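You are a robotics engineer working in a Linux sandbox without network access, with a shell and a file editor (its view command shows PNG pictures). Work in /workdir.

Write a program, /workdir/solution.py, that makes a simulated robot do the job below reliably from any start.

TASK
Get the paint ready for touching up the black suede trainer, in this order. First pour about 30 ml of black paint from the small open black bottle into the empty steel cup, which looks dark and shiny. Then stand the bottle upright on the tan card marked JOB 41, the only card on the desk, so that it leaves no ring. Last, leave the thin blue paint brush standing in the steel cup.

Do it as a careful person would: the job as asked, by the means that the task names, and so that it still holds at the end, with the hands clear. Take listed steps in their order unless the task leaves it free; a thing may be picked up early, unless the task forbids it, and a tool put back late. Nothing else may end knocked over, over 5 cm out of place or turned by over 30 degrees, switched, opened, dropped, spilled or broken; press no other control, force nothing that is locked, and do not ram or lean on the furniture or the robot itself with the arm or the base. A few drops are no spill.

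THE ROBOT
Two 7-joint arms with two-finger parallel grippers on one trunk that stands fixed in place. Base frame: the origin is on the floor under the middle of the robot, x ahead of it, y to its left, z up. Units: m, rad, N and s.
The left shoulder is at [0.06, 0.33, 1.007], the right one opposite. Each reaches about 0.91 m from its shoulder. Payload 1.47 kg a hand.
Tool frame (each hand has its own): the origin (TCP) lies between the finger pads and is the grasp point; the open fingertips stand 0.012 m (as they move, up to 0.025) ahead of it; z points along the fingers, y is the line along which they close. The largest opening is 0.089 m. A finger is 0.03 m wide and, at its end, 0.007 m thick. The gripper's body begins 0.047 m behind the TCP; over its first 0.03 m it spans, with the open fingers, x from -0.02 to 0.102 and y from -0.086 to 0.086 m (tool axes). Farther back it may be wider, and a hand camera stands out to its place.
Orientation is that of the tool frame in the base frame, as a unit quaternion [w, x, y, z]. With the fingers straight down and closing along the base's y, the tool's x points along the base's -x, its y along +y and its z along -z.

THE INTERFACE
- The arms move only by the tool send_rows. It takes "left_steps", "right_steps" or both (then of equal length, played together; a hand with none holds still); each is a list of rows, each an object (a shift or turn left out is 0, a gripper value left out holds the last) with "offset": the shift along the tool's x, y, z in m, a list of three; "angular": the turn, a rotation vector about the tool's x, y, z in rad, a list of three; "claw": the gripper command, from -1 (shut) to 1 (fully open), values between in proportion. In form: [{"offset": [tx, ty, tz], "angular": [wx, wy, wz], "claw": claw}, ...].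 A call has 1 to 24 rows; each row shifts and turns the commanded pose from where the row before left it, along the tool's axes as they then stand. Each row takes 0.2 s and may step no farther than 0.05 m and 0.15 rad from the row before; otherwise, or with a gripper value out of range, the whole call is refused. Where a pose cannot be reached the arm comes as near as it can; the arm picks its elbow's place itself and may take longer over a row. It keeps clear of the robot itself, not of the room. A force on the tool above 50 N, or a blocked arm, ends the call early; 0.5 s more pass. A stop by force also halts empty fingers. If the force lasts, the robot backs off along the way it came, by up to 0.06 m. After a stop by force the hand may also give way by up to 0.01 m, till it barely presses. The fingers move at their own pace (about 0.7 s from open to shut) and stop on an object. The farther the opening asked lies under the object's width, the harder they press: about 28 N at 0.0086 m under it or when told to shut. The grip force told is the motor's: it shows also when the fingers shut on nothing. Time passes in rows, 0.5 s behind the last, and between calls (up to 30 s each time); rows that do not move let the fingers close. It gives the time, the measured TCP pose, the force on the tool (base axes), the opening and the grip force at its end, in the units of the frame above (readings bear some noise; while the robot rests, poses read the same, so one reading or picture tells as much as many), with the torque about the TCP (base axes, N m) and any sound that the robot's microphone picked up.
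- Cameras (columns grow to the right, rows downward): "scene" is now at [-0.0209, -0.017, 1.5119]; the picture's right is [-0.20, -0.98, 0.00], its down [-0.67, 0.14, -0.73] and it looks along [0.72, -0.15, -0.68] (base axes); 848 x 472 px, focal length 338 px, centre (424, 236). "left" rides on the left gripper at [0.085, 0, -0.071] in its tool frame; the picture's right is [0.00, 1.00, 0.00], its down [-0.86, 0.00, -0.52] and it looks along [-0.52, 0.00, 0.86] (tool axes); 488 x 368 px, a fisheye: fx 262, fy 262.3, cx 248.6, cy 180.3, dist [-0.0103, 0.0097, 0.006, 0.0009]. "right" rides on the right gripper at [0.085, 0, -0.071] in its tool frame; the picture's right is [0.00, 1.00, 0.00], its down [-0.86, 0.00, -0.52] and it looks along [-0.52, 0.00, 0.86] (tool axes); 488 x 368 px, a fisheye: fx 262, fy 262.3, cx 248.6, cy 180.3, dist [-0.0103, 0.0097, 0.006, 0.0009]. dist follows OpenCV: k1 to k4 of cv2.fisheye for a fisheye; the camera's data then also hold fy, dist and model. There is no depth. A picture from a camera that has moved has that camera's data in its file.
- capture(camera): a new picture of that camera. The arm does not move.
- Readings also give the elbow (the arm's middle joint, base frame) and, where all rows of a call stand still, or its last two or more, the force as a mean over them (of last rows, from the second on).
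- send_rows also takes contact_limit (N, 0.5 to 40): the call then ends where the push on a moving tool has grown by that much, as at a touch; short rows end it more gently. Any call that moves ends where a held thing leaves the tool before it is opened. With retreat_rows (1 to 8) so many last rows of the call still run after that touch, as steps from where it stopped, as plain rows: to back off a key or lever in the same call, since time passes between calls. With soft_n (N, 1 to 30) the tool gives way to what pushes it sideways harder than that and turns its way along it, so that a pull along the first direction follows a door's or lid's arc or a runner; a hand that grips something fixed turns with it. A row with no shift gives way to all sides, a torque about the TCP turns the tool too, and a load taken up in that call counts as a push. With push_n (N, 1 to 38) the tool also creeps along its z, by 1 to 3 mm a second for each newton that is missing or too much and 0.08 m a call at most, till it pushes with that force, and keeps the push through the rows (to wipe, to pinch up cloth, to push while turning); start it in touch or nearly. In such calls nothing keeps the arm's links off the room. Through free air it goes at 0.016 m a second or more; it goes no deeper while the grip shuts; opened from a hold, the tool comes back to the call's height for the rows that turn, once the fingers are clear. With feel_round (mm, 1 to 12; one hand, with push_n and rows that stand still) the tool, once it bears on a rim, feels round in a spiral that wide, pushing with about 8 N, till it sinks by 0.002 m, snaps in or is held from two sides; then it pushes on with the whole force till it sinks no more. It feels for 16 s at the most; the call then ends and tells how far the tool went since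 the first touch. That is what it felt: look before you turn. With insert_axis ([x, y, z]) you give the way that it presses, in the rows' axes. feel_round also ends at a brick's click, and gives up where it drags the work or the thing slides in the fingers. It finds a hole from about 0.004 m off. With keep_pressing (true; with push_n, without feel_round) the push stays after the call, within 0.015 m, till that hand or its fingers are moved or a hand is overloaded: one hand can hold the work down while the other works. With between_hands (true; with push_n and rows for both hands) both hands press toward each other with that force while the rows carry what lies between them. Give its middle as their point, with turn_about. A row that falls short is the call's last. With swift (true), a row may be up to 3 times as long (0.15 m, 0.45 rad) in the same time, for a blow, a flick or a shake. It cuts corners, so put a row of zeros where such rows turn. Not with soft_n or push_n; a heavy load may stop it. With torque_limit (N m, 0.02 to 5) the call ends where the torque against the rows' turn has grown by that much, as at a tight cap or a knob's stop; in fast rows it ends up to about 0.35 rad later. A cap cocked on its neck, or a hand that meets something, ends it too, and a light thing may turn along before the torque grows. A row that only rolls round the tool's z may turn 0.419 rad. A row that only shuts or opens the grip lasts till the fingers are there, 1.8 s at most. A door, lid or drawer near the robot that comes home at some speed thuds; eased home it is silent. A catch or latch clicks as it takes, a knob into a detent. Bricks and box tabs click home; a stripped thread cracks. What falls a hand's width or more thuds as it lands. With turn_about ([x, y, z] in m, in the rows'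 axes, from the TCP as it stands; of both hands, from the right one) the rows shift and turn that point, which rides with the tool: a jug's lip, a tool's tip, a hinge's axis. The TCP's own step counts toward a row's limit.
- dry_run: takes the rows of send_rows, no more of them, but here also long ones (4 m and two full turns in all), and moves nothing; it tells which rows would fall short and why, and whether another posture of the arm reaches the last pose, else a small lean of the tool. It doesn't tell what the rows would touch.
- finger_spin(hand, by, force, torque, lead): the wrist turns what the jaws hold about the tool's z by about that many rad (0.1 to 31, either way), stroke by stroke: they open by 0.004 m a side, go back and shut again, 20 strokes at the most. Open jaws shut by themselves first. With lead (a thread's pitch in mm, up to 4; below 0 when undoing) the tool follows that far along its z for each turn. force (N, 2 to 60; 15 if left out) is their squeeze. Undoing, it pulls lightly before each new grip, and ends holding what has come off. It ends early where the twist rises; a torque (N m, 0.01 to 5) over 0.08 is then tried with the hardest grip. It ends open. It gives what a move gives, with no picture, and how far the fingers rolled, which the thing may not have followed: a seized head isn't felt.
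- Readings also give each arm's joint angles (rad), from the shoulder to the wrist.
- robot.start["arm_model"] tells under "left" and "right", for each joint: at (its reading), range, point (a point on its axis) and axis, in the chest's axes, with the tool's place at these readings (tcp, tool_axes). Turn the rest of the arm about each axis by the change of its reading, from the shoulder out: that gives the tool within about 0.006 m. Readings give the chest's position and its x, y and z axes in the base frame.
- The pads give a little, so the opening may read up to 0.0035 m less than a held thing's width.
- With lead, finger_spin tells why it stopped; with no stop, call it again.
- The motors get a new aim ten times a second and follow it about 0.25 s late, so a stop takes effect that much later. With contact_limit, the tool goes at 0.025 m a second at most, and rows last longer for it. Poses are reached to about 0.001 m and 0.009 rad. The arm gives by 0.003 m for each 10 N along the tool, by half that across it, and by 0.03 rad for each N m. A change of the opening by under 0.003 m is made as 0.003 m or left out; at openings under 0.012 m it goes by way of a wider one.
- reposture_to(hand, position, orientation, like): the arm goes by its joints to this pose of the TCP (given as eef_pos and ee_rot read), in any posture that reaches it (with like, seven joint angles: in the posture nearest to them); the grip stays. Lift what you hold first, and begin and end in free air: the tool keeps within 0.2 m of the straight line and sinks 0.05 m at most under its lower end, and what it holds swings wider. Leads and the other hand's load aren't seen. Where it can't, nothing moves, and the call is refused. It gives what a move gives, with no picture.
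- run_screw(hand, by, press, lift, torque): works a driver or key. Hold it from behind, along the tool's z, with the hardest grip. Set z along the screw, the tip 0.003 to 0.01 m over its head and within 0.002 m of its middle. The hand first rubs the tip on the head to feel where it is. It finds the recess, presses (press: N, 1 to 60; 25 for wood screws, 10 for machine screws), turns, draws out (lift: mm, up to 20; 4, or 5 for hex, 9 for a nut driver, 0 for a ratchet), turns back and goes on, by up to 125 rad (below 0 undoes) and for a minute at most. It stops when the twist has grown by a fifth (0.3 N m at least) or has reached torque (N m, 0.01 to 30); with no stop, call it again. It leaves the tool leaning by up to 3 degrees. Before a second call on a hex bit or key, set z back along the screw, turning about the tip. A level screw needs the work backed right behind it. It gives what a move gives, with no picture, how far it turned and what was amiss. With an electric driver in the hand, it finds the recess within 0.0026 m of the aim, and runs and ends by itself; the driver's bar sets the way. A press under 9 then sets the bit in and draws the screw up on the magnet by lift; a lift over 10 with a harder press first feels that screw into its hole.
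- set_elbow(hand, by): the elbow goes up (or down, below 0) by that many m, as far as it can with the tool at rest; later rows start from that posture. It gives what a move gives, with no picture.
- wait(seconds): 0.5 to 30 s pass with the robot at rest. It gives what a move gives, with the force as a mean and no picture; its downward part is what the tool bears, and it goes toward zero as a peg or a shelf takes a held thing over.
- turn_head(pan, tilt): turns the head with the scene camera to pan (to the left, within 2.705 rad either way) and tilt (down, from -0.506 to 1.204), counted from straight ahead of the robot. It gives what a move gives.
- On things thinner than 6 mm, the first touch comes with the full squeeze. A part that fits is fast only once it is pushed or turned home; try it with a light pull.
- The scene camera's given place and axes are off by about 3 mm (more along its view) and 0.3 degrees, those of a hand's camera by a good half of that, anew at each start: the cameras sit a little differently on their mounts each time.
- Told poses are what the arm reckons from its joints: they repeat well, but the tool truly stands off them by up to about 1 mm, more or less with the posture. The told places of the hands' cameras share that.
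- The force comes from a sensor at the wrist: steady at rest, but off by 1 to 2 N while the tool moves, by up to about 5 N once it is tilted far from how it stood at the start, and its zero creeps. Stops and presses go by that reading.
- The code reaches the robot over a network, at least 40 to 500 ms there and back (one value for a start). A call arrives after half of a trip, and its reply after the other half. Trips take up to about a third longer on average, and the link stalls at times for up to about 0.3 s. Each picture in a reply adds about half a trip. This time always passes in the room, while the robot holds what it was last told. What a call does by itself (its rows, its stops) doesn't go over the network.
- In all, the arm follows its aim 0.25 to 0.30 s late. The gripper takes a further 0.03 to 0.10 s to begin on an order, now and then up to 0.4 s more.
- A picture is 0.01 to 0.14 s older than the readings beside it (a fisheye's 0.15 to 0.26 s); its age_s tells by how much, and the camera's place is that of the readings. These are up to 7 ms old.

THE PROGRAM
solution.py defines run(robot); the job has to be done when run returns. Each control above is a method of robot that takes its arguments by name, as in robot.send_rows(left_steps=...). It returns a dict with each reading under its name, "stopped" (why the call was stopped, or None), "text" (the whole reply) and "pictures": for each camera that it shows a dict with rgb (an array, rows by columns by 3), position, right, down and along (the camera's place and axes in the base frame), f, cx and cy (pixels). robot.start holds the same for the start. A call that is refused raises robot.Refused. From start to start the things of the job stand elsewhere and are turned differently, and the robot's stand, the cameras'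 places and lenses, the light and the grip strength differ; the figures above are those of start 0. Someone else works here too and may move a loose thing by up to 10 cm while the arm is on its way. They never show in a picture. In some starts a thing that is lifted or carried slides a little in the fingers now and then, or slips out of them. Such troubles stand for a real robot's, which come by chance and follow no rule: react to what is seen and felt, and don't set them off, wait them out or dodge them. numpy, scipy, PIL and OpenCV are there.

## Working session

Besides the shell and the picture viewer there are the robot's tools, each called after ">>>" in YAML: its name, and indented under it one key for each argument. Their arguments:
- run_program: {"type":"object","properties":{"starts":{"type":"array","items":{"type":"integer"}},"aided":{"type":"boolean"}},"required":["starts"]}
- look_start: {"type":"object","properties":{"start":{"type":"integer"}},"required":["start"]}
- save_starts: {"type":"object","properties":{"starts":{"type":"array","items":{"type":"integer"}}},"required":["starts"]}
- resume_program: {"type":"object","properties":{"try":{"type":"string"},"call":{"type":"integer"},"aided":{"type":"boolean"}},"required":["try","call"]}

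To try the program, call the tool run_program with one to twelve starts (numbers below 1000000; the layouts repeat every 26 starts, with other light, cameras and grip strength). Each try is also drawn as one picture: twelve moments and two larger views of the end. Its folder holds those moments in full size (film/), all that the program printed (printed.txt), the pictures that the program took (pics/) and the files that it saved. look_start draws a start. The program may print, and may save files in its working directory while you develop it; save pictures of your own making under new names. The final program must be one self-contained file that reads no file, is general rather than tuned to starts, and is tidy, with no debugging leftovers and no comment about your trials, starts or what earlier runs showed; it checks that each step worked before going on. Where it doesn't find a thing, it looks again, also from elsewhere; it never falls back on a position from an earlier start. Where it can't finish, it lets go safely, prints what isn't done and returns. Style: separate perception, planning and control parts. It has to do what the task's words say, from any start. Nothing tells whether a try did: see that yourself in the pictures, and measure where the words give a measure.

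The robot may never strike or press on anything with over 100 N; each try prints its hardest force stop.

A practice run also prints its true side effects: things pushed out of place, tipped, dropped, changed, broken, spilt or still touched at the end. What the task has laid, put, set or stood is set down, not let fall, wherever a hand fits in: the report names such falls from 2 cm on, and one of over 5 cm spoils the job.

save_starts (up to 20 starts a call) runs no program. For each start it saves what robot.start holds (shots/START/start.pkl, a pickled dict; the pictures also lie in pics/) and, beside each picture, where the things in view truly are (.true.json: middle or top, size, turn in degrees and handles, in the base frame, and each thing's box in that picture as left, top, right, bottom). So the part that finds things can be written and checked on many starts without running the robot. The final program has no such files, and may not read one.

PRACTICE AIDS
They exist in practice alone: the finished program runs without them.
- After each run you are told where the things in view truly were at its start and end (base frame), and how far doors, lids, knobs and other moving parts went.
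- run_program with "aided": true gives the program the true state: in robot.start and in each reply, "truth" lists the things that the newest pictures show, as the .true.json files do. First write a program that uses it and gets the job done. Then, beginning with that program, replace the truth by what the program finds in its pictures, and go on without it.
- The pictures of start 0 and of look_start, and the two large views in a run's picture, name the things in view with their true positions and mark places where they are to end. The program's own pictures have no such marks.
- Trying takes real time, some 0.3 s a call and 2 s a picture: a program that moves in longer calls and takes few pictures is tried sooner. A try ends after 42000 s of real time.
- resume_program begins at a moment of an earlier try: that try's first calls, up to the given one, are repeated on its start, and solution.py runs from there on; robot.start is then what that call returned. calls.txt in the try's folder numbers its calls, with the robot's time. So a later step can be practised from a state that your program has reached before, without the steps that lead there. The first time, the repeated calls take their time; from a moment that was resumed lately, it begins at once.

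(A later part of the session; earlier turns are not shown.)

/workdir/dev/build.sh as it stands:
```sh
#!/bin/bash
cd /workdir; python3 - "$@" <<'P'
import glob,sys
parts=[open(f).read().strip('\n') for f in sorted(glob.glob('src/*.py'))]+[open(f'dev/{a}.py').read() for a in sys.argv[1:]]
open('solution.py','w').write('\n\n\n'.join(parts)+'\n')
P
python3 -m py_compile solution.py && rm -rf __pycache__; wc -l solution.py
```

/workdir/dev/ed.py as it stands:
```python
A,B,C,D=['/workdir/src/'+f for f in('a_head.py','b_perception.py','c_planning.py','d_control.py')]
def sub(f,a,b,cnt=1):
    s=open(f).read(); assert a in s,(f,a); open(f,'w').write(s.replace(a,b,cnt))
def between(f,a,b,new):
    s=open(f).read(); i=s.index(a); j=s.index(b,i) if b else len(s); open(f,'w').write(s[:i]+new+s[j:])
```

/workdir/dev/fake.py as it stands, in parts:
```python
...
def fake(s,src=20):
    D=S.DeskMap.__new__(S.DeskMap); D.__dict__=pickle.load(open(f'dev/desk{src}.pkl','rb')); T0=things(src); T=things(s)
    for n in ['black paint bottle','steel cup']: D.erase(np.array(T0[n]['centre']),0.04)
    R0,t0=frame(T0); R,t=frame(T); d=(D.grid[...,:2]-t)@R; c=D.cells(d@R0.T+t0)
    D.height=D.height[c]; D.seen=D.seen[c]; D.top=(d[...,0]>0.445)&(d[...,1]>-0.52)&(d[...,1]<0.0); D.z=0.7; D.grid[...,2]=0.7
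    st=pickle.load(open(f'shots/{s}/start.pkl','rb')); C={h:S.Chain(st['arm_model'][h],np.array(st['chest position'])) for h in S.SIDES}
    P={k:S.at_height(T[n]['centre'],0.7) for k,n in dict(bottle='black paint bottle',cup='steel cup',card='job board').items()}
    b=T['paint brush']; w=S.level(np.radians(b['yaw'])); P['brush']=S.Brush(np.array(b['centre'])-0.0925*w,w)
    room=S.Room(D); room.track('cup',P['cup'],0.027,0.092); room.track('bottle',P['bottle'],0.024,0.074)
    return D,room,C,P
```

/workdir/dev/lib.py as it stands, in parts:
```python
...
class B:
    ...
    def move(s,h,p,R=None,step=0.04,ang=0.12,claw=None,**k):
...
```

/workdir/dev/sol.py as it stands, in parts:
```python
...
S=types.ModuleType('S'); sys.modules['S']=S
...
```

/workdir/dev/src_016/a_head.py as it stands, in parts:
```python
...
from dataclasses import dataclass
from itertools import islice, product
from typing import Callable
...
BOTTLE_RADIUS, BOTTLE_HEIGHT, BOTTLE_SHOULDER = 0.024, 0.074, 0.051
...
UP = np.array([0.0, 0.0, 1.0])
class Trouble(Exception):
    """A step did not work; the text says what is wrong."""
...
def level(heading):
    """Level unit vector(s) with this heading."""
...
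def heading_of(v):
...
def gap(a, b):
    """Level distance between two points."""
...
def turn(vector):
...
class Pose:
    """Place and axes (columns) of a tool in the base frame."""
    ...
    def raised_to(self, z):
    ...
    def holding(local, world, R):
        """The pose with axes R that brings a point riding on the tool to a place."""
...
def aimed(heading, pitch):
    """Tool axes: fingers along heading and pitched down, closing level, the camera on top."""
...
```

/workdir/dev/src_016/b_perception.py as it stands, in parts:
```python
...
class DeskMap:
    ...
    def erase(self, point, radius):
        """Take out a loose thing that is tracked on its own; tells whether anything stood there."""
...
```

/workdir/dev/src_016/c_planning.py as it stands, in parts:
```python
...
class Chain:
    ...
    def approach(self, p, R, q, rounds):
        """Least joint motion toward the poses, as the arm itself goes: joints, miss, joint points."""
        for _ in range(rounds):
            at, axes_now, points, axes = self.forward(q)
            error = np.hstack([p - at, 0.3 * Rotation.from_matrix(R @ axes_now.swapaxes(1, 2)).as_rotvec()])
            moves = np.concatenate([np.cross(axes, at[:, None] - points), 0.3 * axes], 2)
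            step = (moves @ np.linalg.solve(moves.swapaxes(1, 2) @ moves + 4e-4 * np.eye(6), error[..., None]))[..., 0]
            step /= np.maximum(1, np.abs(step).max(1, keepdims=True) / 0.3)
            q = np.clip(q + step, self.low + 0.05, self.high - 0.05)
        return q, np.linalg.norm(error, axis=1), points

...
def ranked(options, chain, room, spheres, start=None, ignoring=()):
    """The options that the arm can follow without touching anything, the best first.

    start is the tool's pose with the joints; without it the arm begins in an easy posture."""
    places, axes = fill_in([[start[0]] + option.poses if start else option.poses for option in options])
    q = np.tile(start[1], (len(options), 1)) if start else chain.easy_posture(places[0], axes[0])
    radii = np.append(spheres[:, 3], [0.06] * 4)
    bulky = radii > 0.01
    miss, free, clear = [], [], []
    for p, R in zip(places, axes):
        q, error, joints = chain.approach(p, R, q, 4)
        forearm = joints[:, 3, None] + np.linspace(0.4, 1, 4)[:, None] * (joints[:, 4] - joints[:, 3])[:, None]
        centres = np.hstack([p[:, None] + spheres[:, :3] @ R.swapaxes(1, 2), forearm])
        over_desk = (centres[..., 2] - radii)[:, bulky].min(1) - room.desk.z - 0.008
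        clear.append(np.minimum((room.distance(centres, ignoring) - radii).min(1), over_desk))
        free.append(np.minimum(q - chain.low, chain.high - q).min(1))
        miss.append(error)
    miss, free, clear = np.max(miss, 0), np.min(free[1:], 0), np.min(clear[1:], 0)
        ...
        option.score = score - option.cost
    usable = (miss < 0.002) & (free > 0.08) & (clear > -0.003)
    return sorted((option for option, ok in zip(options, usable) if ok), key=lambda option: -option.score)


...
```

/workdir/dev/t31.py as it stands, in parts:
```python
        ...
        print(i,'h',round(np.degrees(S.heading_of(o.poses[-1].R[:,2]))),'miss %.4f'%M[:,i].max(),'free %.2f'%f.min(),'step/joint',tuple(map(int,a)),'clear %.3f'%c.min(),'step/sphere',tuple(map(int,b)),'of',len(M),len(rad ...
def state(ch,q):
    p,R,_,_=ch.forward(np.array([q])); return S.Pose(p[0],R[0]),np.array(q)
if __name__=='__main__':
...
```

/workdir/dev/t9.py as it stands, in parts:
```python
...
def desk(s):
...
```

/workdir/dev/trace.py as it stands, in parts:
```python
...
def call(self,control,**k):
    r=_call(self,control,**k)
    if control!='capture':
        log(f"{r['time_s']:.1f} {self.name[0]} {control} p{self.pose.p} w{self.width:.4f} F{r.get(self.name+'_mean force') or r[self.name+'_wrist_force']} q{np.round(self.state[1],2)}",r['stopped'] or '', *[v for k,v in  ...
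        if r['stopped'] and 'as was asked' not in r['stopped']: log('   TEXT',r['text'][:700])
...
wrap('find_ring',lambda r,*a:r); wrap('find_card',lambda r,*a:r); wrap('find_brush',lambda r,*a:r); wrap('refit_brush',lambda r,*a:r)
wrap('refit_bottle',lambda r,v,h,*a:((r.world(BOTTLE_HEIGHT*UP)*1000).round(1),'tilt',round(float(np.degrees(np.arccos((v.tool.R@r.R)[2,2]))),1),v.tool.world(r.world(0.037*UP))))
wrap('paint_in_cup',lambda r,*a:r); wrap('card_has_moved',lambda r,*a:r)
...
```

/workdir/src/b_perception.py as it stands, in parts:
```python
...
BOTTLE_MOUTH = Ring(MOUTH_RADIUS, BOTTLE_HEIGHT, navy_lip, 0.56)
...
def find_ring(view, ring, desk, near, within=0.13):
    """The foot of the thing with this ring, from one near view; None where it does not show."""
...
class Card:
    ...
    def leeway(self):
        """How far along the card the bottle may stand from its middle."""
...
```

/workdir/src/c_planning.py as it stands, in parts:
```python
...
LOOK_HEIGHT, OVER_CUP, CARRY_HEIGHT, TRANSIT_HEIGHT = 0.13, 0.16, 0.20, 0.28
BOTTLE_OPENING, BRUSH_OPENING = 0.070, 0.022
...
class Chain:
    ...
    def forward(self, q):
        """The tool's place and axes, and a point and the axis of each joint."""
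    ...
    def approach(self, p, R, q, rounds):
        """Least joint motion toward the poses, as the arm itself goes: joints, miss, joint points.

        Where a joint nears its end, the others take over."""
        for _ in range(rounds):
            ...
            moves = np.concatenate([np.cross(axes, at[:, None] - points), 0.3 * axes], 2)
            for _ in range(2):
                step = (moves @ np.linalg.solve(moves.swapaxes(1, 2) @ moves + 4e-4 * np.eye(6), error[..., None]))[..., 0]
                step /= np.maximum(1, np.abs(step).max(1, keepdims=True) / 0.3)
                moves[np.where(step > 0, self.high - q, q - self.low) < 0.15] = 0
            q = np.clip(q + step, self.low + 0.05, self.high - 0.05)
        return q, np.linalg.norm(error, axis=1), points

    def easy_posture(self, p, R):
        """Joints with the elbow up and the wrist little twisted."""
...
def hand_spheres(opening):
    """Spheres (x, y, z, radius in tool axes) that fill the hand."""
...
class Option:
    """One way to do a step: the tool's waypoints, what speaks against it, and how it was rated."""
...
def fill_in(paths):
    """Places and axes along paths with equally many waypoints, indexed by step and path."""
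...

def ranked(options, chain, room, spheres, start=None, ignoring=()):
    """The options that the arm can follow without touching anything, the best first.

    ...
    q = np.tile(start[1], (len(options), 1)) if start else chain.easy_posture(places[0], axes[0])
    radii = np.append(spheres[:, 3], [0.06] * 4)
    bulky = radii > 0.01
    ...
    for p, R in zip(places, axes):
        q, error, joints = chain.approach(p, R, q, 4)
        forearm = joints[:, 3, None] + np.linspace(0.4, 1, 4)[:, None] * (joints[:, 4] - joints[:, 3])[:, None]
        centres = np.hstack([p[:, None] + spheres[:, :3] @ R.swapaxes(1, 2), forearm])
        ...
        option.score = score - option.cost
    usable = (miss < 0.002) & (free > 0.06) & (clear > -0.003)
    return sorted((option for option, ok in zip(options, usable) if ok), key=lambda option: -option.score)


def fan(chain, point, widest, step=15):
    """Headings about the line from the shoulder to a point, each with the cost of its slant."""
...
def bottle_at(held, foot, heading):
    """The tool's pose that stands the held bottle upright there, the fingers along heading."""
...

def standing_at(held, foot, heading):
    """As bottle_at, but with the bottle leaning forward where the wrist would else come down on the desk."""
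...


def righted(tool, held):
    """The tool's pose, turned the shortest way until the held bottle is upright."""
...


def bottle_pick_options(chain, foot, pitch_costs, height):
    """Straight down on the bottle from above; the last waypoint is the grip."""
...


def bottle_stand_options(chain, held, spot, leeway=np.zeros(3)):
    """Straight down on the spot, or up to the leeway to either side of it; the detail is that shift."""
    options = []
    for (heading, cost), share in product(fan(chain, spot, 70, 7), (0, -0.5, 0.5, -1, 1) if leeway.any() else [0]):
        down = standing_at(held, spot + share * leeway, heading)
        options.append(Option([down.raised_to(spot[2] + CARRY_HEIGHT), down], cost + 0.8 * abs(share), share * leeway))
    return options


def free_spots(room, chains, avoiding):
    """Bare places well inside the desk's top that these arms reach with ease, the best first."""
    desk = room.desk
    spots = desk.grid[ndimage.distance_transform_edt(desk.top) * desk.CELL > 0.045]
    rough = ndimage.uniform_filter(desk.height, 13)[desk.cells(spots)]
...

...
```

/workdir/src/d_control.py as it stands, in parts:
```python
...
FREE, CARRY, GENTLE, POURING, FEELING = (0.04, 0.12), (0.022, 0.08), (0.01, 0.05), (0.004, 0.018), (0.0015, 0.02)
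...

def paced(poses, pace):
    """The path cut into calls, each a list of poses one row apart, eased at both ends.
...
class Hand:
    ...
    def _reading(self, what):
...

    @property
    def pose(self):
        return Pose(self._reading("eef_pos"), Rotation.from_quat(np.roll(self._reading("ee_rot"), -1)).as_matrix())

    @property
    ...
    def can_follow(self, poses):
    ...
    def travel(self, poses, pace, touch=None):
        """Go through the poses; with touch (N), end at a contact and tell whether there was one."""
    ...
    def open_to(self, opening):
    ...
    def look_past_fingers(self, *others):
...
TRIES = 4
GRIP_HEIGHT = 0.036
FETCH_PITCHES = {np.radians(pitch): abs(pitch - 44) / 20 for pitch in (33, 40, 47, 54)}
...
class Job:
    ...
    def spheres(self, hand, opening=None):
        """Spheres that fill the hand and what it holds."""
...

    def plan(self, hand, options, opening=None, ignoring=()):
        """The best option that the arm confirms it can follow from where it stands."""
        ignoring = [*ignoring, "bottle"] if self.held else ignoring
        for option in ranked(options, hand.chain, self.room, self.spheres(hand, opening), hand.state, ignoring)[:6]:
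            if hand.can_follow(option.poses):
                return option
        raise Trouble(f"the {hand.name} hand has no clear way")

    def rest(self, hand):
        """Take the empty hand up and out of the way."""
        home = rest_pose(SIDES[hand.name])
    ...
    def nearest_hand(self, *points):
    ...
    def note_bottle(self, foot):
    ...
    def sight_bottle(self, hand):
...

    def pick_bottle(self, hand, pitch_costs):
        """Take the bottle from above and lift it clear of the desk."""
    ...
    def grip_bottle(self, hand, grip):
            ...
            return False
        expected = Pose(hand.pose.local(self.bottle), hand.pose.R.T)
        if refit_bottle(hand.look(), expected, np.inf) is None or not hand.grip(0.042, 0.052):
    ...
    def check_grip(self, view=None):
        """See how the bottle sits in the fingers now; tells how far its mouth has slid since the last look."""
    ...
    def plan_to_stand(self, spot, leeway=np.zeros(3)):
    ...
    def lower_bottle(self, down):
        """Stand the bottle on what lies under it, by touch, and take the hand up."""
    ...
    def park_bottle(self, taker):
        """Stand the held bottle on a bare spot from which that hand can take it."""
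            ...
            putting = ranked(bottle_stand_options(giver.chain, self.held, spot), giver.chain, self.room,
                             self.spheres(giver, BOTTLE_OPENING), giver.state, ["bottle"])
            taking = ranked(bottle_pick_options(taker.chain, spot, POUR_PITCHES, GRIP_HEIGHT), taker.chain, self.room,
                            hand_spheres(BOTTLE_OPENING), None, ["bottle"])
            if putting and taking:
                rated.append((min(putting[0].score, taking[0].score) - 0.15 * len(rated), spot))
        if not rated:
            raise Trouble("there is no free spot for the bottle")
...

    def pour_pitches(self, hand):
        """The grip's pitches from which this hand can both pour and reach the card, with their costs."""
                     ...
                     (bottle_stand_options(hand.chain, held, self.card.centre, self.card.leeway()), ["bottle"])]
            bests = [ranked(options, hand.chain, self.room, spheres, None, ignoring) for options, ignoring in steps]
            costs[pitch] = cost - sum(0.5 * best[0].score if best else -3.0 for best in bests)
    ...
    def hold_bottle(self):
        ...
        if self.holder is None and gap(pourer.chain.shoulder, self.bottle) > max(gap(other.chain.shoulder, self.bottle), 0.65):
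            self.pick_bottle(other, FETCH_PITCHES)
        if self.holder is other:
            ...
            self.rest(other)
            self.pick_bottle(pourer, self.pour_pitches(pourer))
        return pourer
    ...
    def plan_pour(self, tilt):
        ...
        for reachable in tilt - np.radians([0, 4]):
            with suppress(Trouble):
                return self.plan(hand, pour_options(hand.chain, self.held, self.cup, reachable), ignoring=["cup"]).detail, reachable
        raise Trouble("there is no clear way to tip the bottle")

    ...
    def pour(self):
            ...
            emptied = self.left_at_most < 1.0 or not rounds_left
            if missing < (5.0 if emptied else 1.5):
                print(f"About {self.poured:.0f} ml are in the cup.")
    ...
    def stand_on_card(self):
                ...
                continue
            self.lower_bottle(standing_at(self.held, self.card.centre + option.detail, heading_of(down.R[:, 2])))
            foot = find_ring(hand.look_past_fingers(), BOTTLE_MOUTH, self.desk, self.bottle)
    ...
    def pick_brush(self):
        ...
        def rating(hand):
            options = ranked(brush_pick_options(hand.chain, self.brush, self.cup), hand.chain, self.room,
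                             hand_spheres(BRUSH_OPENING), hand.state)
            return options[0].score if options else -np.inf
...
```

```bash
cd /workdir && python3 - <<'P'
import sys; sys.path.insert(0,'dev')
from ed import *
sub(C,'''        """Least joint motion toward the poses, as the arm itself goes: joints, miss, joint points.

        Where a joint nears its end, the others take over."""''','''        """Least joint motion toward the poses, as the arm itself goes: joints, miss, joint points."""''')
sub(C,'''            for _ in range(2):
                step = (moves @ np.linalg.solve(moves.swapaxes(1, 2) @ moves + 4e-4 * np.eye(6), error[..., None]))[..., 0]
                step /= np.maximum(1, np.abs(step).max(1, keepdims=True) / 0.3)
                moves[np.where(step > 0, self.high - q, q - self.low) < 0.15] = 0
''','''            step = (moves @ np.linalg.solve(moves.swapaxes(1, 2) @ moves + 4e-4 * np.eye(6), error[..., None]))[..., 0]
            step /= np.maximum(1, np.abs(step).max(1, keepdims=True) / 0.3)
''')
sub(C,"(free > 0.06)","(free > 0.08)")
sub('dev/fake.py',"D.erase(np.array(T0[n]['centre']),0.04)","D.height[np.linalg.norm(D.grid[...,:2]-T0[n]['centre'][:2],axis=2)<0.04]=0")
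s=open('/workdir/dev/t31.py').read()
s=s.replace("def state(ch,q):\n    p,R,_,_=ch.forward(np.array([q])); return S.Pose(p[0],R[0]),np.array(q)","def state(ch,q):\n    p,R,_,_=ch.forward(np.array([q])); return S.Pose(p[0],R[0]),ch.easy_posture(p,R)[0]")
open('/workdir/dev/t31.py','w').write(s)
P
timeout 200 python3 dev/t31.py
```

```text
[-3.0543 -2.0246 -3.0543  0.4077 -3.0543 -1.6581 -3.0543] [3.0543 2.0595 3.0543 3.1591 3.0543 3.1067 3.0543]
[0.5357 0.32   0.9014] 46.795220918528834 -60.88519483805856
0 h -124 miss 0.0000 free 0.49 step/joint (38, 3) clear -0.014 step/sphere (38, 2) of 40 96 [ 0.7   1.25  0.12  0.9   0.76  1.03 -1.85]
1 h -117 miss 0.0000 free 0.67 step/joint (38, 3) clear -0.007 step/sphere (38, 2) of 40 96 [ 0.7   1.16  0.13  1.07  0.83  0.87 -1.84]
2 h -110 miss 0.0000 free 0.79 step/joint (38, 3) clear -0.003 step/sphere (38, 2) of 40 96 [ 0.71  1.1   0.15  1.2   0.9   0.73 -1.82]
3 h -103 miss 0.0000 free 0.80 step/joint (3, 3) clear 0.007 step/sphere (38, 5) of 40 96 [ 0.71  1.05  0.17  1.3   0.97  0.59 -1.8 ]
4 h -96 miss 0.0000 free 0.79 step/joint (4, 3) clear 0.011 step/sphere (38, 5) of 40 96 [ 0.72  1.02  0.2   1.37  1.04  0.46 -1.77]
5 h -89 miss 0.0000 free 0.78 step/joint (4, 3) clear 0.017 step/sphere (38, 5) of 40 96 [ 0.73  1.    0.24  1.42  1.1   0.33 -1.74]
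6 h -82 miss 0.0000 free 0.77 step/joint (5, 3) clear 0.019 step/sphere (38, 32) of 40 96 [ 0.73  1.    0.28  1.45  1.15  0.19 -1.71]
7 h -75 miss 0.0000 free 0.76 step/joint (5, 3) clear 0.019 step/sphere (37, 32) of 40 96 [ 0.72  1.01  0.35  1.46  1.17  0.04 -1.66]
8 h -68 miss 0.0000 free 0.75 step/joint (5, 3) clear 0.015 step/sphere (37, 32) of 40 96 [ 0.7   1.03  0.43  1.47  1.11 -0.11 -1.54]
9 h -61 miss 0.0001 free 0.74 step/joint (6, 3) clear 0.019 step/sphere (37, 32) of 40 96 [ 0.75  1.04  0.4   1.5   0.97 -0.22 -1.28]
10 h -54 miss 0.0002 free 0.73 step/joint (6, 3) clear 0.021 step/sphere (37, 32) of 40 96 [ 0.89  1.02  0.24  1.52  0.9  -0.25 -0.98]
11 h -47 miss 0.0005 free 0.72 step/joint (6, 3) clear 0.026 step/sphere (38, 32) of 40 96 [ 1.08  1.03 -0.01  1.51  0.92 -0.22 -0.71]
12 h -40 miss 0.0020 free 0.71 step/joint (6, 3) clear 0.033 step/sphere (38, 32) of 40 96 [ 1.32  1.08 -0.3   1.5   0.99 -0.13 -0.46]
13 h -33 miss 0.0030 free 0.24 step/joint (29, 3) clear 0.041 step/sphere (38, 32) of 40 96 [ 0.96  1.3   0.44  0.89  1.74 -0.66 -1.73]
14 h -26 miss 0.0117 free 0.05 step/joint (29, 3) clear 0.046 step/sphere (38, 32) of 40 96 [ 1.02  1.51  0.6   0.48  1.74 -0.84 -1.88]
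15 h -19 miss 0.0373 free 0.05 step/joint (28, 3) clear 0.054 step/sphere (38, 32) of 40 96 [ 1.02  1.53  0.73  0.51  1.55 -0.94 -1.72]
16 h -12 miss 0.0968 free 0.05 step/joint (28, 3) clear 0.058 step/sphere (38, 32) of 40 96 [ 1.03  1.53  0.7   0.52  1.55 -0.99 -1.59]
17 h -5 miss 0.1263 free 0.05 step/joint (27, 3) clear 0.062 step/sphere (35, 28) of 40 96 [ 1.13  1.64  0.72  0.46  1.6  -1.05 -1.67]
18 h 2 miss 0.1838 free 0.05 step/joint (26, 3) clear 0.062 step/sphere (35, 28) of 40 96 [ 1.05  1.53  0.69  0.49  1.55 -1.1  -1.42]
19 h 9 miss 0.2798 free 0.05 step/joint (25, 3) clear 0.066 step/sphere (35, 28) of 40 96 [ 1.06  1.53  0.69  0.49  1.55 -1.16 -1.33]
20 h 16 miss 0.3692 free 0.05 step/joint (23, 4) clear 0.070 step/sphere (35, 28) of 40 96 [ 1.05  1.54  0.71  0.49  1.55 -1.21 -1.25]
0 h -58 miss 0.0001 free 0.43 step/joint (21, 3) clear 0.026 step/sphere (21, 2) of 23 96 [ 0.66  1.36 -0.66  0.84 -0.02  0.95  1.53]
1 h -51 miss 0.0000 free 0.62 step/joint (21, 3) clear 0.032 step/sphere (21, 43) of 23 96 [ 0.7   1.28 -0.65  1.03 -0.05  0.77  1.45]
2 h -44 miss 0.0000 free 0.76 step/joint (21, 3) clear 0.029 step/sphere (21, 43) of 23 96 [ 0.72  1.22 -0.64  1.17 -0.07  0.62  1.35]
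3 h -37 miss 0.0000 free 0.87 step/joint (21, 3) clear 0.033 step/sphere (21, 43) of 23 96 [ 0.72  1.18 -0.62  1.28 -0.09  0.48  1.25]
4 h -30 miss 0.0000 free 0.92 step/joint (21, 1) clear 0.028 step/sphere (21, 11) of 23 96 [ 0.71  1.14 -0.59  1.36 -0.1   0.35  1.14]
5 h -23 miss 0.0000 free 0.95 step/joint (21, 1) clear 0.025 step/sphere (21, 11) of 23 96 [ 0.68  1.11 -0.55  1.43 -0.1   0.23  1.  ]
6 h -16 miss 0.0000 free 0.99 step/joint (21, 1) clear 0.016 step/sphere (21, 2) of 23 96 [ 0.63  1.07 -0.49  1.48 -0.09  0.13  0.85]
7 h -9 miss 0.0000 free 1.02 step/joint (21, 1) clear 0.012 step/sphere (21, 2) of 23 96 [ 0.56  1.04 -0.41  1.52 -0.07  0.05  0.67]
8 h -2 miss 0.0000 free 1.04 step/joint (21, 1) clear 0.007 step/sphere (21, 2) of 23 96 [ 0.47  1.02 -0.3   1.54 -0.05 -0.02  0.46]
9 h 5 miss 0.0000 free 1.06 step/joint (21, 1) clear 0.000 step/sphere (21, 2) of 23 96 [ 0.35  1.   -0.16  1.55 -0.02 -0.06  0.24]
10 h 12 miss 0.0000 free 1.07 step/joint (21, 1) clear -0.004 step/sphere (21, 2) of 23 96 [ 0.22  0.99 -0.    1.56  0.   -0.07 -0.  ]
11 h 19 miss 0.0000 free 1.06 step/joint (21, 1) clear 0.000 step/sphere (21, 2) of 23 96 [ 0.09  1.    0.16  1.55  0.03 -0.06 -0.24]
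12 h 26 miss 0.0000 free 1.04 step/joint (21, 1) clear 0.005 step/sphere (21, 2) of 23 96 [-0.03  1.02  0.3   1.54  0.05 -0.02 -0.46]
13 h 33 miss 0.0000 free 1.02 step/joint (21, 1) clear 0.010 step/sphere (21, 2) of 23 96 [-0.12  1.04  0.41  1.52  0.07  0.05 -0.67]
14 h 40 miss 0.0000 free 0.99 step/joint (21, 1) clear 0.015 step/sphere (21, 2) of 23 96 [-0.2   1.07  0.49  1.48  0.09  0.13 -0.85]
15 h 47 miss 0.0000 free 0.95 step/joint (21, 1) clear 0.024 step/sphere (21, 5) of 23 96 [-0.24  1.1   0.55  1.43  0.1   0.24 -1.  ]
16 h 54 miss 0.0000 free 0.92 step/joint (21, 1) clear 0.027 step/sphere (21, 5) of 23 96 [-0.27  1.14  0.59  1.36  0.1   0.35 -1.14]
17 h 61 miss 0.0000 free 0.87 step/joint (21, 3) clear 0.032 step/sphere (21, 5) of 23 96 [-0.29  1.18  0.62  1.28  0.09  0.48 -1.25]
18 h 68 miss 0.0000 free 0.76 step/joint (21, 3) clear 0.034 step/sphere (21, 32) of 23 96 [-0.29  1.22  0.64  1.17  0.07  0.62 -1.35]
19 h 75 miss 0.0000 free 0.62 step/joint (21, 3) clear 0.030 step/sphere (21, 32) of 23 96 [-0.27  1.28  0.65  1.03  0.05  0.77 -1.45]
20 h 82 miss 0.0001 free 0.43 step/joint (21, 3) clear 0.033 step/sphere (21, 32) of 23 96 [-0.22  1.36  0.66  0.84  0.02  0.95 -1.53]
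```

```bash
cd /workdir && python3 - <<'P'
import sys; sys.path.insert(0,'dev')
from ed import *
sub(A,"from itertools import","from functools import partial\nfrom itertools import")
between(C,"def standing_at(","def righted(",'''def standing_at(held, foot, heading, steepest=np.pi):
    """As bottle_at, but with the bottle a little on its edge where the fingers would point too flat or steeply."""
    R = bottle_at(held, foot, heading).R
    pitch = -np.arcsin(R[2, 2])
    lean = np.clip(np.clip(pitch, np.radians(26), steepest) - pitch, -0.3, 0.3)
    return Pose.holding(held.p, foot + BOTTLE_RADIUS * abs(np.sin(lean)) * UP, turn(lean * np.cross(UP, level(heading))) @ R)


''')
between(C,"def bottle_stand_options(","def free_spots(",'''def bottle_stand_options(chain, held, spot, leeway=np.zeros(3)):
    """Straight down on the spot, or up to the leeway to either side; the detail gives that pose for any grip."""
    options = []
    shares = (0, -0.5, 0.5, -1, 1) if leeway.any() else [0]
    slants = {np.pi: 0.0, np.radians(45): 2.5} if -held.R[2, 2] > np.sin(np.radians(50)) else {np.pi: 0.0}
    for (heading, cost), share, (steepest, slant_cost) in product(fan(chain, spot, 70, 7), shares, slants.items()):
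        standing = partial(standing_at, foot=spot + share * leeway, heading=heading, steepest=steepest)
        down = standing(held)
        options.append(Option([down.raised_to(spot[2] + CARRY_HEIGHT), down], cost + 0.8 * abs(share) + slant_cost, standing))
    return options


''')
sub(D,"self.lower_bottle(standing_at(self.held, self.card.centre + option.detail, heading_of(down.R[:, 2])))","self.lower_bottle(option.detail(self.held))")
between(D,"    def plan(self, hand","    def rest(self",'''    def plan(self, hand, options, opening=None, ignoring=()):
        """The best option that the arm confirms it can follow, be it with its elbow somewhere else."""
        ignoring = [*ignoring, "bottle"] if self.held else ignoring
        for joints in (hand.joints, None):
            for option in ranked(options, hand.chain, self.room, self.spheres(hand, opening), ignoring, hand.pose, joints)[:8]:
                if hand.can_follow(option.poses):
                    return option
        raise Trouble(f"the {hand.name} hand has no clear way")

''')
sub(D,'''    @property
    def state(self):
        return self.pose, self._reading("joint angles")
''','''    @property
    def joints(self):
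        return self._reading("joint angles")
''')
between(C,"def ranked(","    radii = np.append",'''def ranked(options, chain, room, spheres, ignoring=(), start=None, joints=None):
    """The options that the arm can follow without touching anything, the best first.

    The tool comes from the pose start, if given; without joints the arm begins in an easy posture."""
    places, axes = fill_in([[start] + option.poses if start else option.poses for option in options])
    q = chain.easy_posture(places[0], axes[0]) if joints is None else np.tile(joints, (len(options), 1))
''')
sub(C,"q, error, joints = chain.approach(p, R, q, 4)","q, error, points = chain.approach(p, R, q, 4)")
sub(C,"forearm = joints[:, 3, None] + np.linspace(0.4, 1, 4)[:, None] * (joints[:, 4] - joints[:, 3])[:, None]","forearm = points[:, 3, None] + np.linspace(0.4, 1, 4)[:, None] * (points[:, 4] - points[:, 3])[:, None]")
sub(D,'''                             self.spheres(giver, BOTTLE_OPENING), giver.state, ["bottle"])''','''                             self.spheres(giver, BOTTLE_OPENING), ["bottle"], giver.pose)''')
sub(D,'''hand_spheres(BOTTLE_OPENING), None, ["bottle"])''','''hand_spheres(BOTTLE_OPENING), ["bottle"])''')
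sub(D,"spheres, None, ignoring) for","spheres, ignoring) for")
sub(D,"hand_spheres(BRUSH_OPENING), hand.state)","hand_spheres(BRUSH_OPENING), (), hand.pose, hand.joints)")
between(D,'''        if not rated:''',"    def pour_pitches",'''        for _, spot in sorted(rated, key=lambda entry: -entry[0]):
            with suppress(NoWay):
                giver.travel(self.plan_to_stand(spot).poses[:1], CARRY)
                self.check_grip()
                above, down = self.plan_to_stand(spot).poses
                giver.travel([above], CARRY)
                return self.lower_bottle(down)
        raise Trouble("there is no free spot for the bottle")

    def set_bottle_aside(self):
        """Free the hand; a bottle that has been poured from goes on the card if can be, as it may leave a ring."""
        if self.wet and "card" not in self.lost:
            with suppress(NoWay):
                return self.stand_on_card()
        if self.held:
            self.park_bottle(self.nearest_hand(self.cup, self.card.centre))

''')
sub(D,'raise Trouble(f"the {hand.name} hand has no clear way")','raise NoWay(f"the {hand.name} hand has no clear way")')
sub(D,"            with suppress(Trouble):\n                return self.plan(hand, pour","            with suppress(NoWay):\n                return self.plan(hand, pour")
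sub(D,'raise Trouble("there is no clear way to tip the bottle")','raise NoWay("there is no clear way to tip the bottle")')
sub(D,'''def paced(poses''','''class NoWay(Trouble):
    """No clear path was found for a move."""


def paced(poses''')
sub(D,"GRIP_HEIGHT = 0.036","GRIP_HEIGHT, FETCH_HEIGHT, HIGHEST_GRIP = 0.036, 0.044, 0.052")
between(D,"    def pick_bottle(","        expected = Pose(",'''    def pick_bottle(self, hand, pitch_costs, height):
        """Take the bottle from above and lift it clear of the desk; after a miss, from another side."""
        hand.open_to(BOTTLE_OPENING)
        missed = []
        for _ in range(TRIES):
            options = bottle_pick_options(hand.chain, self.bottle, pitch_costs, height, missed)
            above, grip = self.plan(hand, options, ignoring=["bottle"]).poses
            hand.travel([above], FREE)
            hand.travel([grip.raised_to(self.desk.z + LOOK_HEIGHT)], CARRY)
            foot = find_ring(hand.look_past_fingers(), BOTTLE_MOUTH, self.desk, self.bottle)
            if foot is None:
                hand.travel([above], FREE)
                self.sight_bottle(hand)
                continue
            self.note_bottle(foot)
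            if gap(foot, grip.p) < 0.015:
                if self.grip_bottle(hand, Pose(foot + height * UP, grip.R)):
                    return
                missed.append(heading_of(grip.R[:, 2]))
            hand.travel([hand.pose.raised_to(above.p[2])], CARRY)
        self.lost.add("bottle")
        raise Trouble("the bottle could not be gripped")

    def grip_bottle(self, hand, grip):
        """Come down around the bottle, and if it is still there, grip and lift it; tells whether it did.

        Where the fingers meet something low beside it, they grip a little higher."""
        hand.travel([grip.raised_to(self.desk.z + LOOK_HEIGHT - 0.01)], GENTLE)
        if hand.travel([grip], GENTLE, touch=3.0):
            grip = grip.raised_to(hand.pose.p[2] + 0.005)
            if grip.p[2] > self.desk.z + HIGHEST_GRIP:
                return False
            hand.travel([grip], GENTLE)
''')
between(C,"def bottle_pick_options(","def bottle_stand_options(",'''def bottle_pick_options(chain, foot, pitch_costs, height, shunned=()):
    """Straight down on the bottle from above, rather not at the shunned headings; the last waypoint is the grip."""
    options = []
    for (heading, cost), (pitch, pitch_cost) in product(fan(chain, foot, 75), pitch_costs.items()):
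        grip = Pose(foot + height * UP, aimed(heading, pitch))
        cost += 3.0 * sum(abs(heading - other) < 0.4 for other in shunned)
        options.append(Option([grip.raised_to(foot[2] + TRANSIT_HEIGHT), grip], cost + pitch_cost))
    return options


''')
sub(D,"self.pick_bottle(other, FETCH_PITCHES)","self.pick_bottle(other, FETCH_PITCHES, FETCH_HEIGHT)")
sub(D,"self.pick_bottle(pourer, self.pour_pitches(pourer))","self.pick_bottle(pourer, self.pour_pitches(pourer), GRIP_HEIGHT)")
sub(D,"(5.0 if emptied else 1.5)","(5.0 if emptied else 2.0)")
sub('dev/trace.py',"self.state[1]","self.joints")
sub('dev/trace.py',"np.arccos((v.tool.R@r.R)[2,2])","np.arccos(min(1,(v.tool.R@r.R)[2,2]))")
P
grep -n "state" src/*.py; dev/build.sh trace
```

```text
1690 solution.py
```

>>> run_program:
  starts: [6,3,8,13]
  aided: true

```text
start 6: the program ran to its end; ended at 367 s after 175 calls; force stops 0; side effects: none; picture: runs/019_start6/film.png
truly, at the start (base frame, m): black paint bottle middle [0.504, 0.378, 0.737], turned 0.0 degrees; steel cup middle [0.551, -0.327, 0.746], turned -157.0 degrees; job board middle [0.874, -0.053, 0.701], turned -54.0 degrees; paint brush middle [0.558, 0.167, 0.712], turned 131.0 degrees; black paint cap middle [0.49, 0.265, 0.709], turned 15.0 degrees; phone middle [0.554, 0.185, 0.704], turned 1.0 degrees; motorbike key middle [0.51, 0.293, 0.705], turned 170.0 degrees; padlock key middle [0.582, 0.249, 0.713], turned to -0.0 degrees (shut 0.0, open 90.0); key remote middle [0.526, 0.338, 0.707], turned 46.0 degrees; brass key middle [0.565, 0.309, 0.706], turned to -0.0 degrees (shut -100.0, open 100.0); suede trainer middle [0.569, -0.025, 0.756], turned 125.0 degrees; sauce cap middle [0.697, 0.436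, 0.902], turned -78.0 degrees; empty sachet middle [0.615, 0.186, 0.701], its own corners [[0.6, 0.163, 0.7], [0.63, 0.164, 0.7], [0.629, 0.209, 0.7], [0.599, 0.208, 0.7]], 100% lying open; padlock middle [0.632, 0.247, 0.711], turned -3.0 degrees; key bunch middle [0.569, 0.325, 0.703], turned 0.0 degrees; stud box lid middle [0.595, 0.36, 0.728], turned 1.0 degrees
truly, at the end (base frame, m): black paint bottle middle [0.861, -0.064, 0.739], turned -48.0 degrees; steel cup middle [0.551, -0.327, 0.746], turned -157.0 degrees; job board middle [0.874, -0.053, 0.701], turned -54.0 degrees; paint brush middle [0.564, -0.343, 0.793], turned 126.0 degrees; sauce cap middle [0.697, 0.436, 0.902], turned -78.0 degrees; key remote middle [0.526, 0.339, 0.707], turned 45.0 degrees; stud box lid middle [0.595, 0.36, 0.728], turned 1.0 degrees; sauce bottle middle [0.697, 0.436, 0.804], turned -78.0 degrees; black paint cap middle [0.49, 0.265, 0.709], turned 15.0 degrees
truly, parts that move: padlock key turns from 0 (shut) to 90 (open) degrees: -0 at the start, -0 to -0 on the way, -0 at the end; brass key turns from -100 (shut) to 100 (open) degrees: -0 at the start, -0 to -0 on the way, -0 at the end; drawer key turns from -100 (shut) to 100 (open) degrees: 0 at the start, 0 to 0 on the way, 0 at the end; ticket button slides from 0 (shut) to 2 (open) mm: -0 at the start, -0 to -0 on the way, -0 at the end; padlock shackle turns from 0 (shut) to -180 (open) degrees: -183.6 at the start, -183.6 to -183.6 on the way, -183.6 at the end; find button slides from 0 (shut) to 1 (open) mm: -0 at the start, -0 to -0 on the way, -0 at the end; unlock button slides from 0 (shut) to 1 (open) mm: -0 at the start, -0 to -0 on the way, -0 at the end; lock button slides from 0 (shut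) to 1 (open) mm: -0 at the start, -0 to -0 on the way, -0 at the end
gauge 0.0 t 181
dip 76.6 True
gauge 18.0 t 223
dip 84.0 True
gauge 28.1 t 265
About 28 ml are in the cup.
Done.

start 3: the program ran to its end; ended at 414 s after 202 calls; force stops 0; side effects: none; picture: runs/019_start3/film.png
truly, at the start (base frame, m): black paint bottle middle [0.532, 0.322, 0.737], turned -175.0 degrees; steel cup middle [0.686, -0.335, 0.746], turned -175.0 degrees; job board middle [0.781, -0.172, 0.701], turned -75.0 degrees; paint brush middle [0.558, 0.067, 0.712], turned 131.0 degrees; black paint cap middle [0.49, 0.165, 0.709], turned 15.0 degrees; phone middle [0.554, 0.085, 0.704], turned 1.0 degrees; padlock key middle [0.582, 0.149, 0.713], turned to -0.0 degrees (shut 0.0, open 90.0); motorbike key middle [0.51, 0.193, 0.705], turned 170.0 degrees; suede trainer middle [0.569, -0.125, 0.756], turned 125.0 degrees; empty sachet middle [0.615, 0.086, 0.701], its own corners [[0.6, 0.063, 0.7], [0.63, 0.064, 0.7], [0.629, 0.109, 0.7], [0.599, 0.108, 0.7]], 100% lying open; brass key middle [0.565, 0.209, 0.706], turned to -0.0 degrees (shut -100.0, open 100.0); key remote middle [0.526, 0.238, 0.707], turned 46.0 degrees; padlock middle [0.632, 0.147, 0.711], turned -3.0 degrees; sauce cap middle [0.697, 0.336, 0.902], turned -78.0 degrees; key bunch middle [0.569, 0.225, 0.703], turned 0.0 degrees; drawer key middle [0.568, 0.222, 0.701], turned to 0.0 degrees (shut -100.0, open 100.0)
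truly, at the end (base frame, m): black paint bottle middle [0.781, -0.169, 0.739], turned 172.0 degrees; steel cup middle [0.686, -0.335, 0.746], turned -175.0 degrees; job board middle [0.781, -0.172, 0.701], turned -75.0 degrees; paint brush middle [0.703, -0.338, 0.789], turned 167.0 degrees; sauce cap middle [0.697, 0.336, 0.902], turned -78.0 degrees
truly, parts that move: padlock key turns from 0 (shut) to 90 (open) degrees: -0 at the start, -0 to -0 on the way, -0 at the end; brass key turns from -100 (shut) to 100 (open) degrees: -0 at the start, -0 to -0 on the way, -0 at the end; drawer key turns from -100 (shut) to 100 (open) degrees: 0 at the start, 0 to 0 on the way, 0 at the end; padlock shackle turns from 0 (shut) to -180 (open) degrees: -183.6 at the start, -183.7 to -183.6 on the way, -183.7 at the end; ticket button slides from 0 (shut) to 2 (open) mm: -0 at the start, -0 to -0 on the way, -0 at the end; lock button slides from 0 (shut) to 1 (open) mm: -0 at the start, -0 to -0 on the way, -0 at the end; unlock button slides from 0 (shut) to 1 (open) mm: -0 at the start, -0 to -0 on the way, -0 at the end; find button slides from 0 (shut) to 1 (open) mm: -0 at the start, -0 to -0 on the way, -0 at the end
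gauge 0.0 t 179
dip 76.6 True
gauge 14.6 t 220
dip 86.3 False
gauge 15.0 t 241
dip 83.8 True
gauge 19.8 t 281
dip 90.9 True
gauge 29.3 t 323
About 29 ml are in the cup.
Done.

start 8: the program ran to its end; ended at 378 s after 192 calls; force stops 0; side effects: none; picture: runs/019_start8/film.png
truly, at the start (base frame, m): black paint bottle middle [0.504, 0.278, 0.737], turned 0.0 degrees; steel cup middle [0.667, -0.444, 0.746], turned -94.0 degrees; job board middle [0.772, -0.243, 0.701], turned 20.0 degrees; paint brush middle [0.558, 0.067, 0.712], turned 131.0 degrees; phone middle [0.554, 0.085, 0.704], turned 1.0 degrees; black paint cap middle [0.49, 0.165, 0.709], turned 15.0 degrees; padlock key middle [0.582, 0.149, 0.713], turned to -0.0 degrees (shut 0.0, open 90.0); motorbike key middle [0.51, 0.193, 0.705], turned 170.0 degrees; empty sachet middle [0.615, 0.086, 0.701], its own corners [[0.6, 0.063, 0.7], [0.63, 0.064, 0.7], [0.629, 0.109, 0.7], [0.599, 0.108, 0.7]], 100% lying open; suede trainer middle [0.569, -0.125, 0.756], turned 125.0 degrees; find button middle [0.524, 0.234, 0.714], slid to -0.0 (shut 0.0, open 0.001); padlock middle [0.632, 0.147, 0.711], turned -3.0 degrees; brass key middle [0.565, 0.209, 0.706], turned to -0.0 degrees (shut -100.0, open 100.0); key remote middle [0.526, 0.238, 0.707], turned 46.0 degrees; ticket button middle [0.754, -0.002, 0.801], slid to -0.0 (shut 0.0, open 0.002); drawer key middle [0.568, 0.222, 0.701], turned to 0.0 degrees (shut -100.0, open 100.0)
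truly, at the end (base frame, m): black paint bottle middle [0.777, -0.244, 0.739], turned -78.0 degrees; steel cup middle [0.667, -0.444, 0.746], turned -94.0 degrees; job board middle [0.772, -0.243, 0.701], turned 20.0 degrees; paint brush middle [0.682, -0.453, 0.789], turned 144.0 degrees; sauce cap middle [0.697, 0.336, 0.902], turned -78.0 degrees
truly, parts that move: padlock key turns from 0 (shut) to 90 (open) degrees: -0 at the start, -0 to -0 on the way, -0 at the end; find button slides from 0 (shut) to 1 (open) mm: -0 at the start, -0 to -0 on the way, -0 at the end; brass key turns from -100 (shut) to 100 (open) degrees: -0 at the start, -0 to -0 on the way, -0 at the end; ticket button slides from 0 (shut) to 2 (open) mm: -0 at the start, -0 to -0 on the way, -0 at the end; drawer key turns from -100 (shut) to 100 (open) degrees: 0 at the start, 0 to 0 on the way, 0 at the end; padlock shackle turns from 0 (shut) to -180 (open) degrees: -183.6 at the start, -183.6 to -183.6 on the way, -183.6 at the end; lock button slides from 0 (shut) to 1 (open) mm: -0 at the start, -0 to -0 on the way, -0 at the end; unlock button slides from 0 (shut) to 1 (open) mm: -0 at the start, -0 to -0 on the way, -0 at the end
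gauge 0.0 t 168
dip 76.6 True
gauge 13.5 t 208
dip 87.0 True
gauge 27.4 t 247
dip 88.9 True
gauge 28.5 t 285
About 29 ml are in the cup.
Done.

start 13: the program ran to its end; ended at 386 s after 192 calls; force stops 0; side effects: none; picture: runs/019_start13/film.png
truly, at the start (base frame, m): black paint bottle middle [0.871, 0.441, 0.737], turned -45.0 degrees; steel cup middle [0.455, -0.21, 0.746], turned -31.0 degrees; job board middle [0.851, -0.249, 0.701], turned 170.0 degrees; paint brush middle [0.76, 0.253, 0.712], turned 86.0 degrees
truly, at the end (base frame, m): black paint bottle middle [0.855, -0.251, 0.739], turned -109.0 degrees; steel cup middle [0.455, -0.21, 0.746], turned -31.0 degrees; job board middle [0.851, -0.249, 0.701], turned 170.0 degrees; paint brush middle [0.468, -0.222, 0.789], turned 129.0 degrees
truly, parts that move: padlock key turns from 0 (shut) to 90 (open) degrees: -0 at the start, -0 to -0 on the way, -0 at the end; ticket button slides from 0 (shut) to 2 (open) mm: -0 at the start, -0 to -0 on the way, -0 at the end; brass key turns from -100 (shut) to 100 (open) degrees: -0 at the start, -0 to -0 on the way, -0 at the end; drawer key turns from -100 (shut) to 100 (open) degrees: 0 at the start, 0 to 0 on the way, 0 at the end; lock button slides from 0 (shut) to 1 (open) mm: -0 at the start, -0 to -0 on the way, -0 at the end; unlock button slides from 0 (shut) to 1 (open) mm: -0 at the start, -0 to -0 on the way, -0 at the end; find button slides from 0 (shut) to 1 (open) mm: -0 at the start, -0 to -0 on the way, -0 at the end; key ring turns from -20 (shut) to 150 (open) degrees: -1.2 at the start, -1.2 to -1.2 on the way, -1.2 at the end
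gauge 0.0 t 172
dip 76.6 True
gauge 16.5 t 212
dip 85.0 True
gauge 25.9 t 251
dip 87.9 True
gauge 30.4 t 289
About 30 ml are in the cup.
Done.
```

```bash
cd /workdir && cat > dev/sumlog.py <<'P'
import sys,glob,re
for run in sys.argv[1:]:
  for d in sorted(glob.glob(f'/workdir/runs/{run}*')):
    L=open(d+'/log.txt').read().split('\n'); print(d.split('/')[-1])
    last=None; out=[]
    for i,l in enumerate(L):
        if 'TROUBLE' in l or 'DRY no' in l or ('stopped' in l and 'as was asked' not in l and 'as much as' not in l and 'changed by' not in l) or 'sound' in l: print('   ',i,l[:190])
        m=re.match(r'\s+(find_ring|find_card|find_brush|refit_brush|refit_bottle|pinched_brush|paint_in_cup) None',l)
        if m: out.append(f'{i}:{m.group(1)}=None')
        if 'brush_stands_in False' in l or 'card_has_moved True' in l: out.append(f'{i}:{l.strip()}')
        m=re.match(r'\s+ranked \((\d+), (\d+), (\S+)\)',l)
        if m and 'ranked' not in L[i+1] and 'ranked' not in L[i-1] and (m.group(3)=='None' or float(m.group(3))<2.0): out.append(f'{i}:rank{m.group(1)}/{m.group(2)}={m.group(3)}')
        if m and m.group(3)=='None' : out.append(f'{i}:none/{m.group(2)}')
    print('   ',' '.join(out))
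P
python3 dev/sumlog.py 019; timeout 200 python3 dev/t26.py 019_start6 019_start3 019_start8 019_start13
```

```text
019_start13
    220:none/105 225:rank43/105=1.69
019_start3
    67:none/21 69:none/21 71:none/21 73:none/21 238:none/105
019_start6
    178:rank7/105=1.69
019_start8
    124:rank38/169=1.88 149:rank32/169=1.85 173:rank31/169=1.85 219:none/105
```

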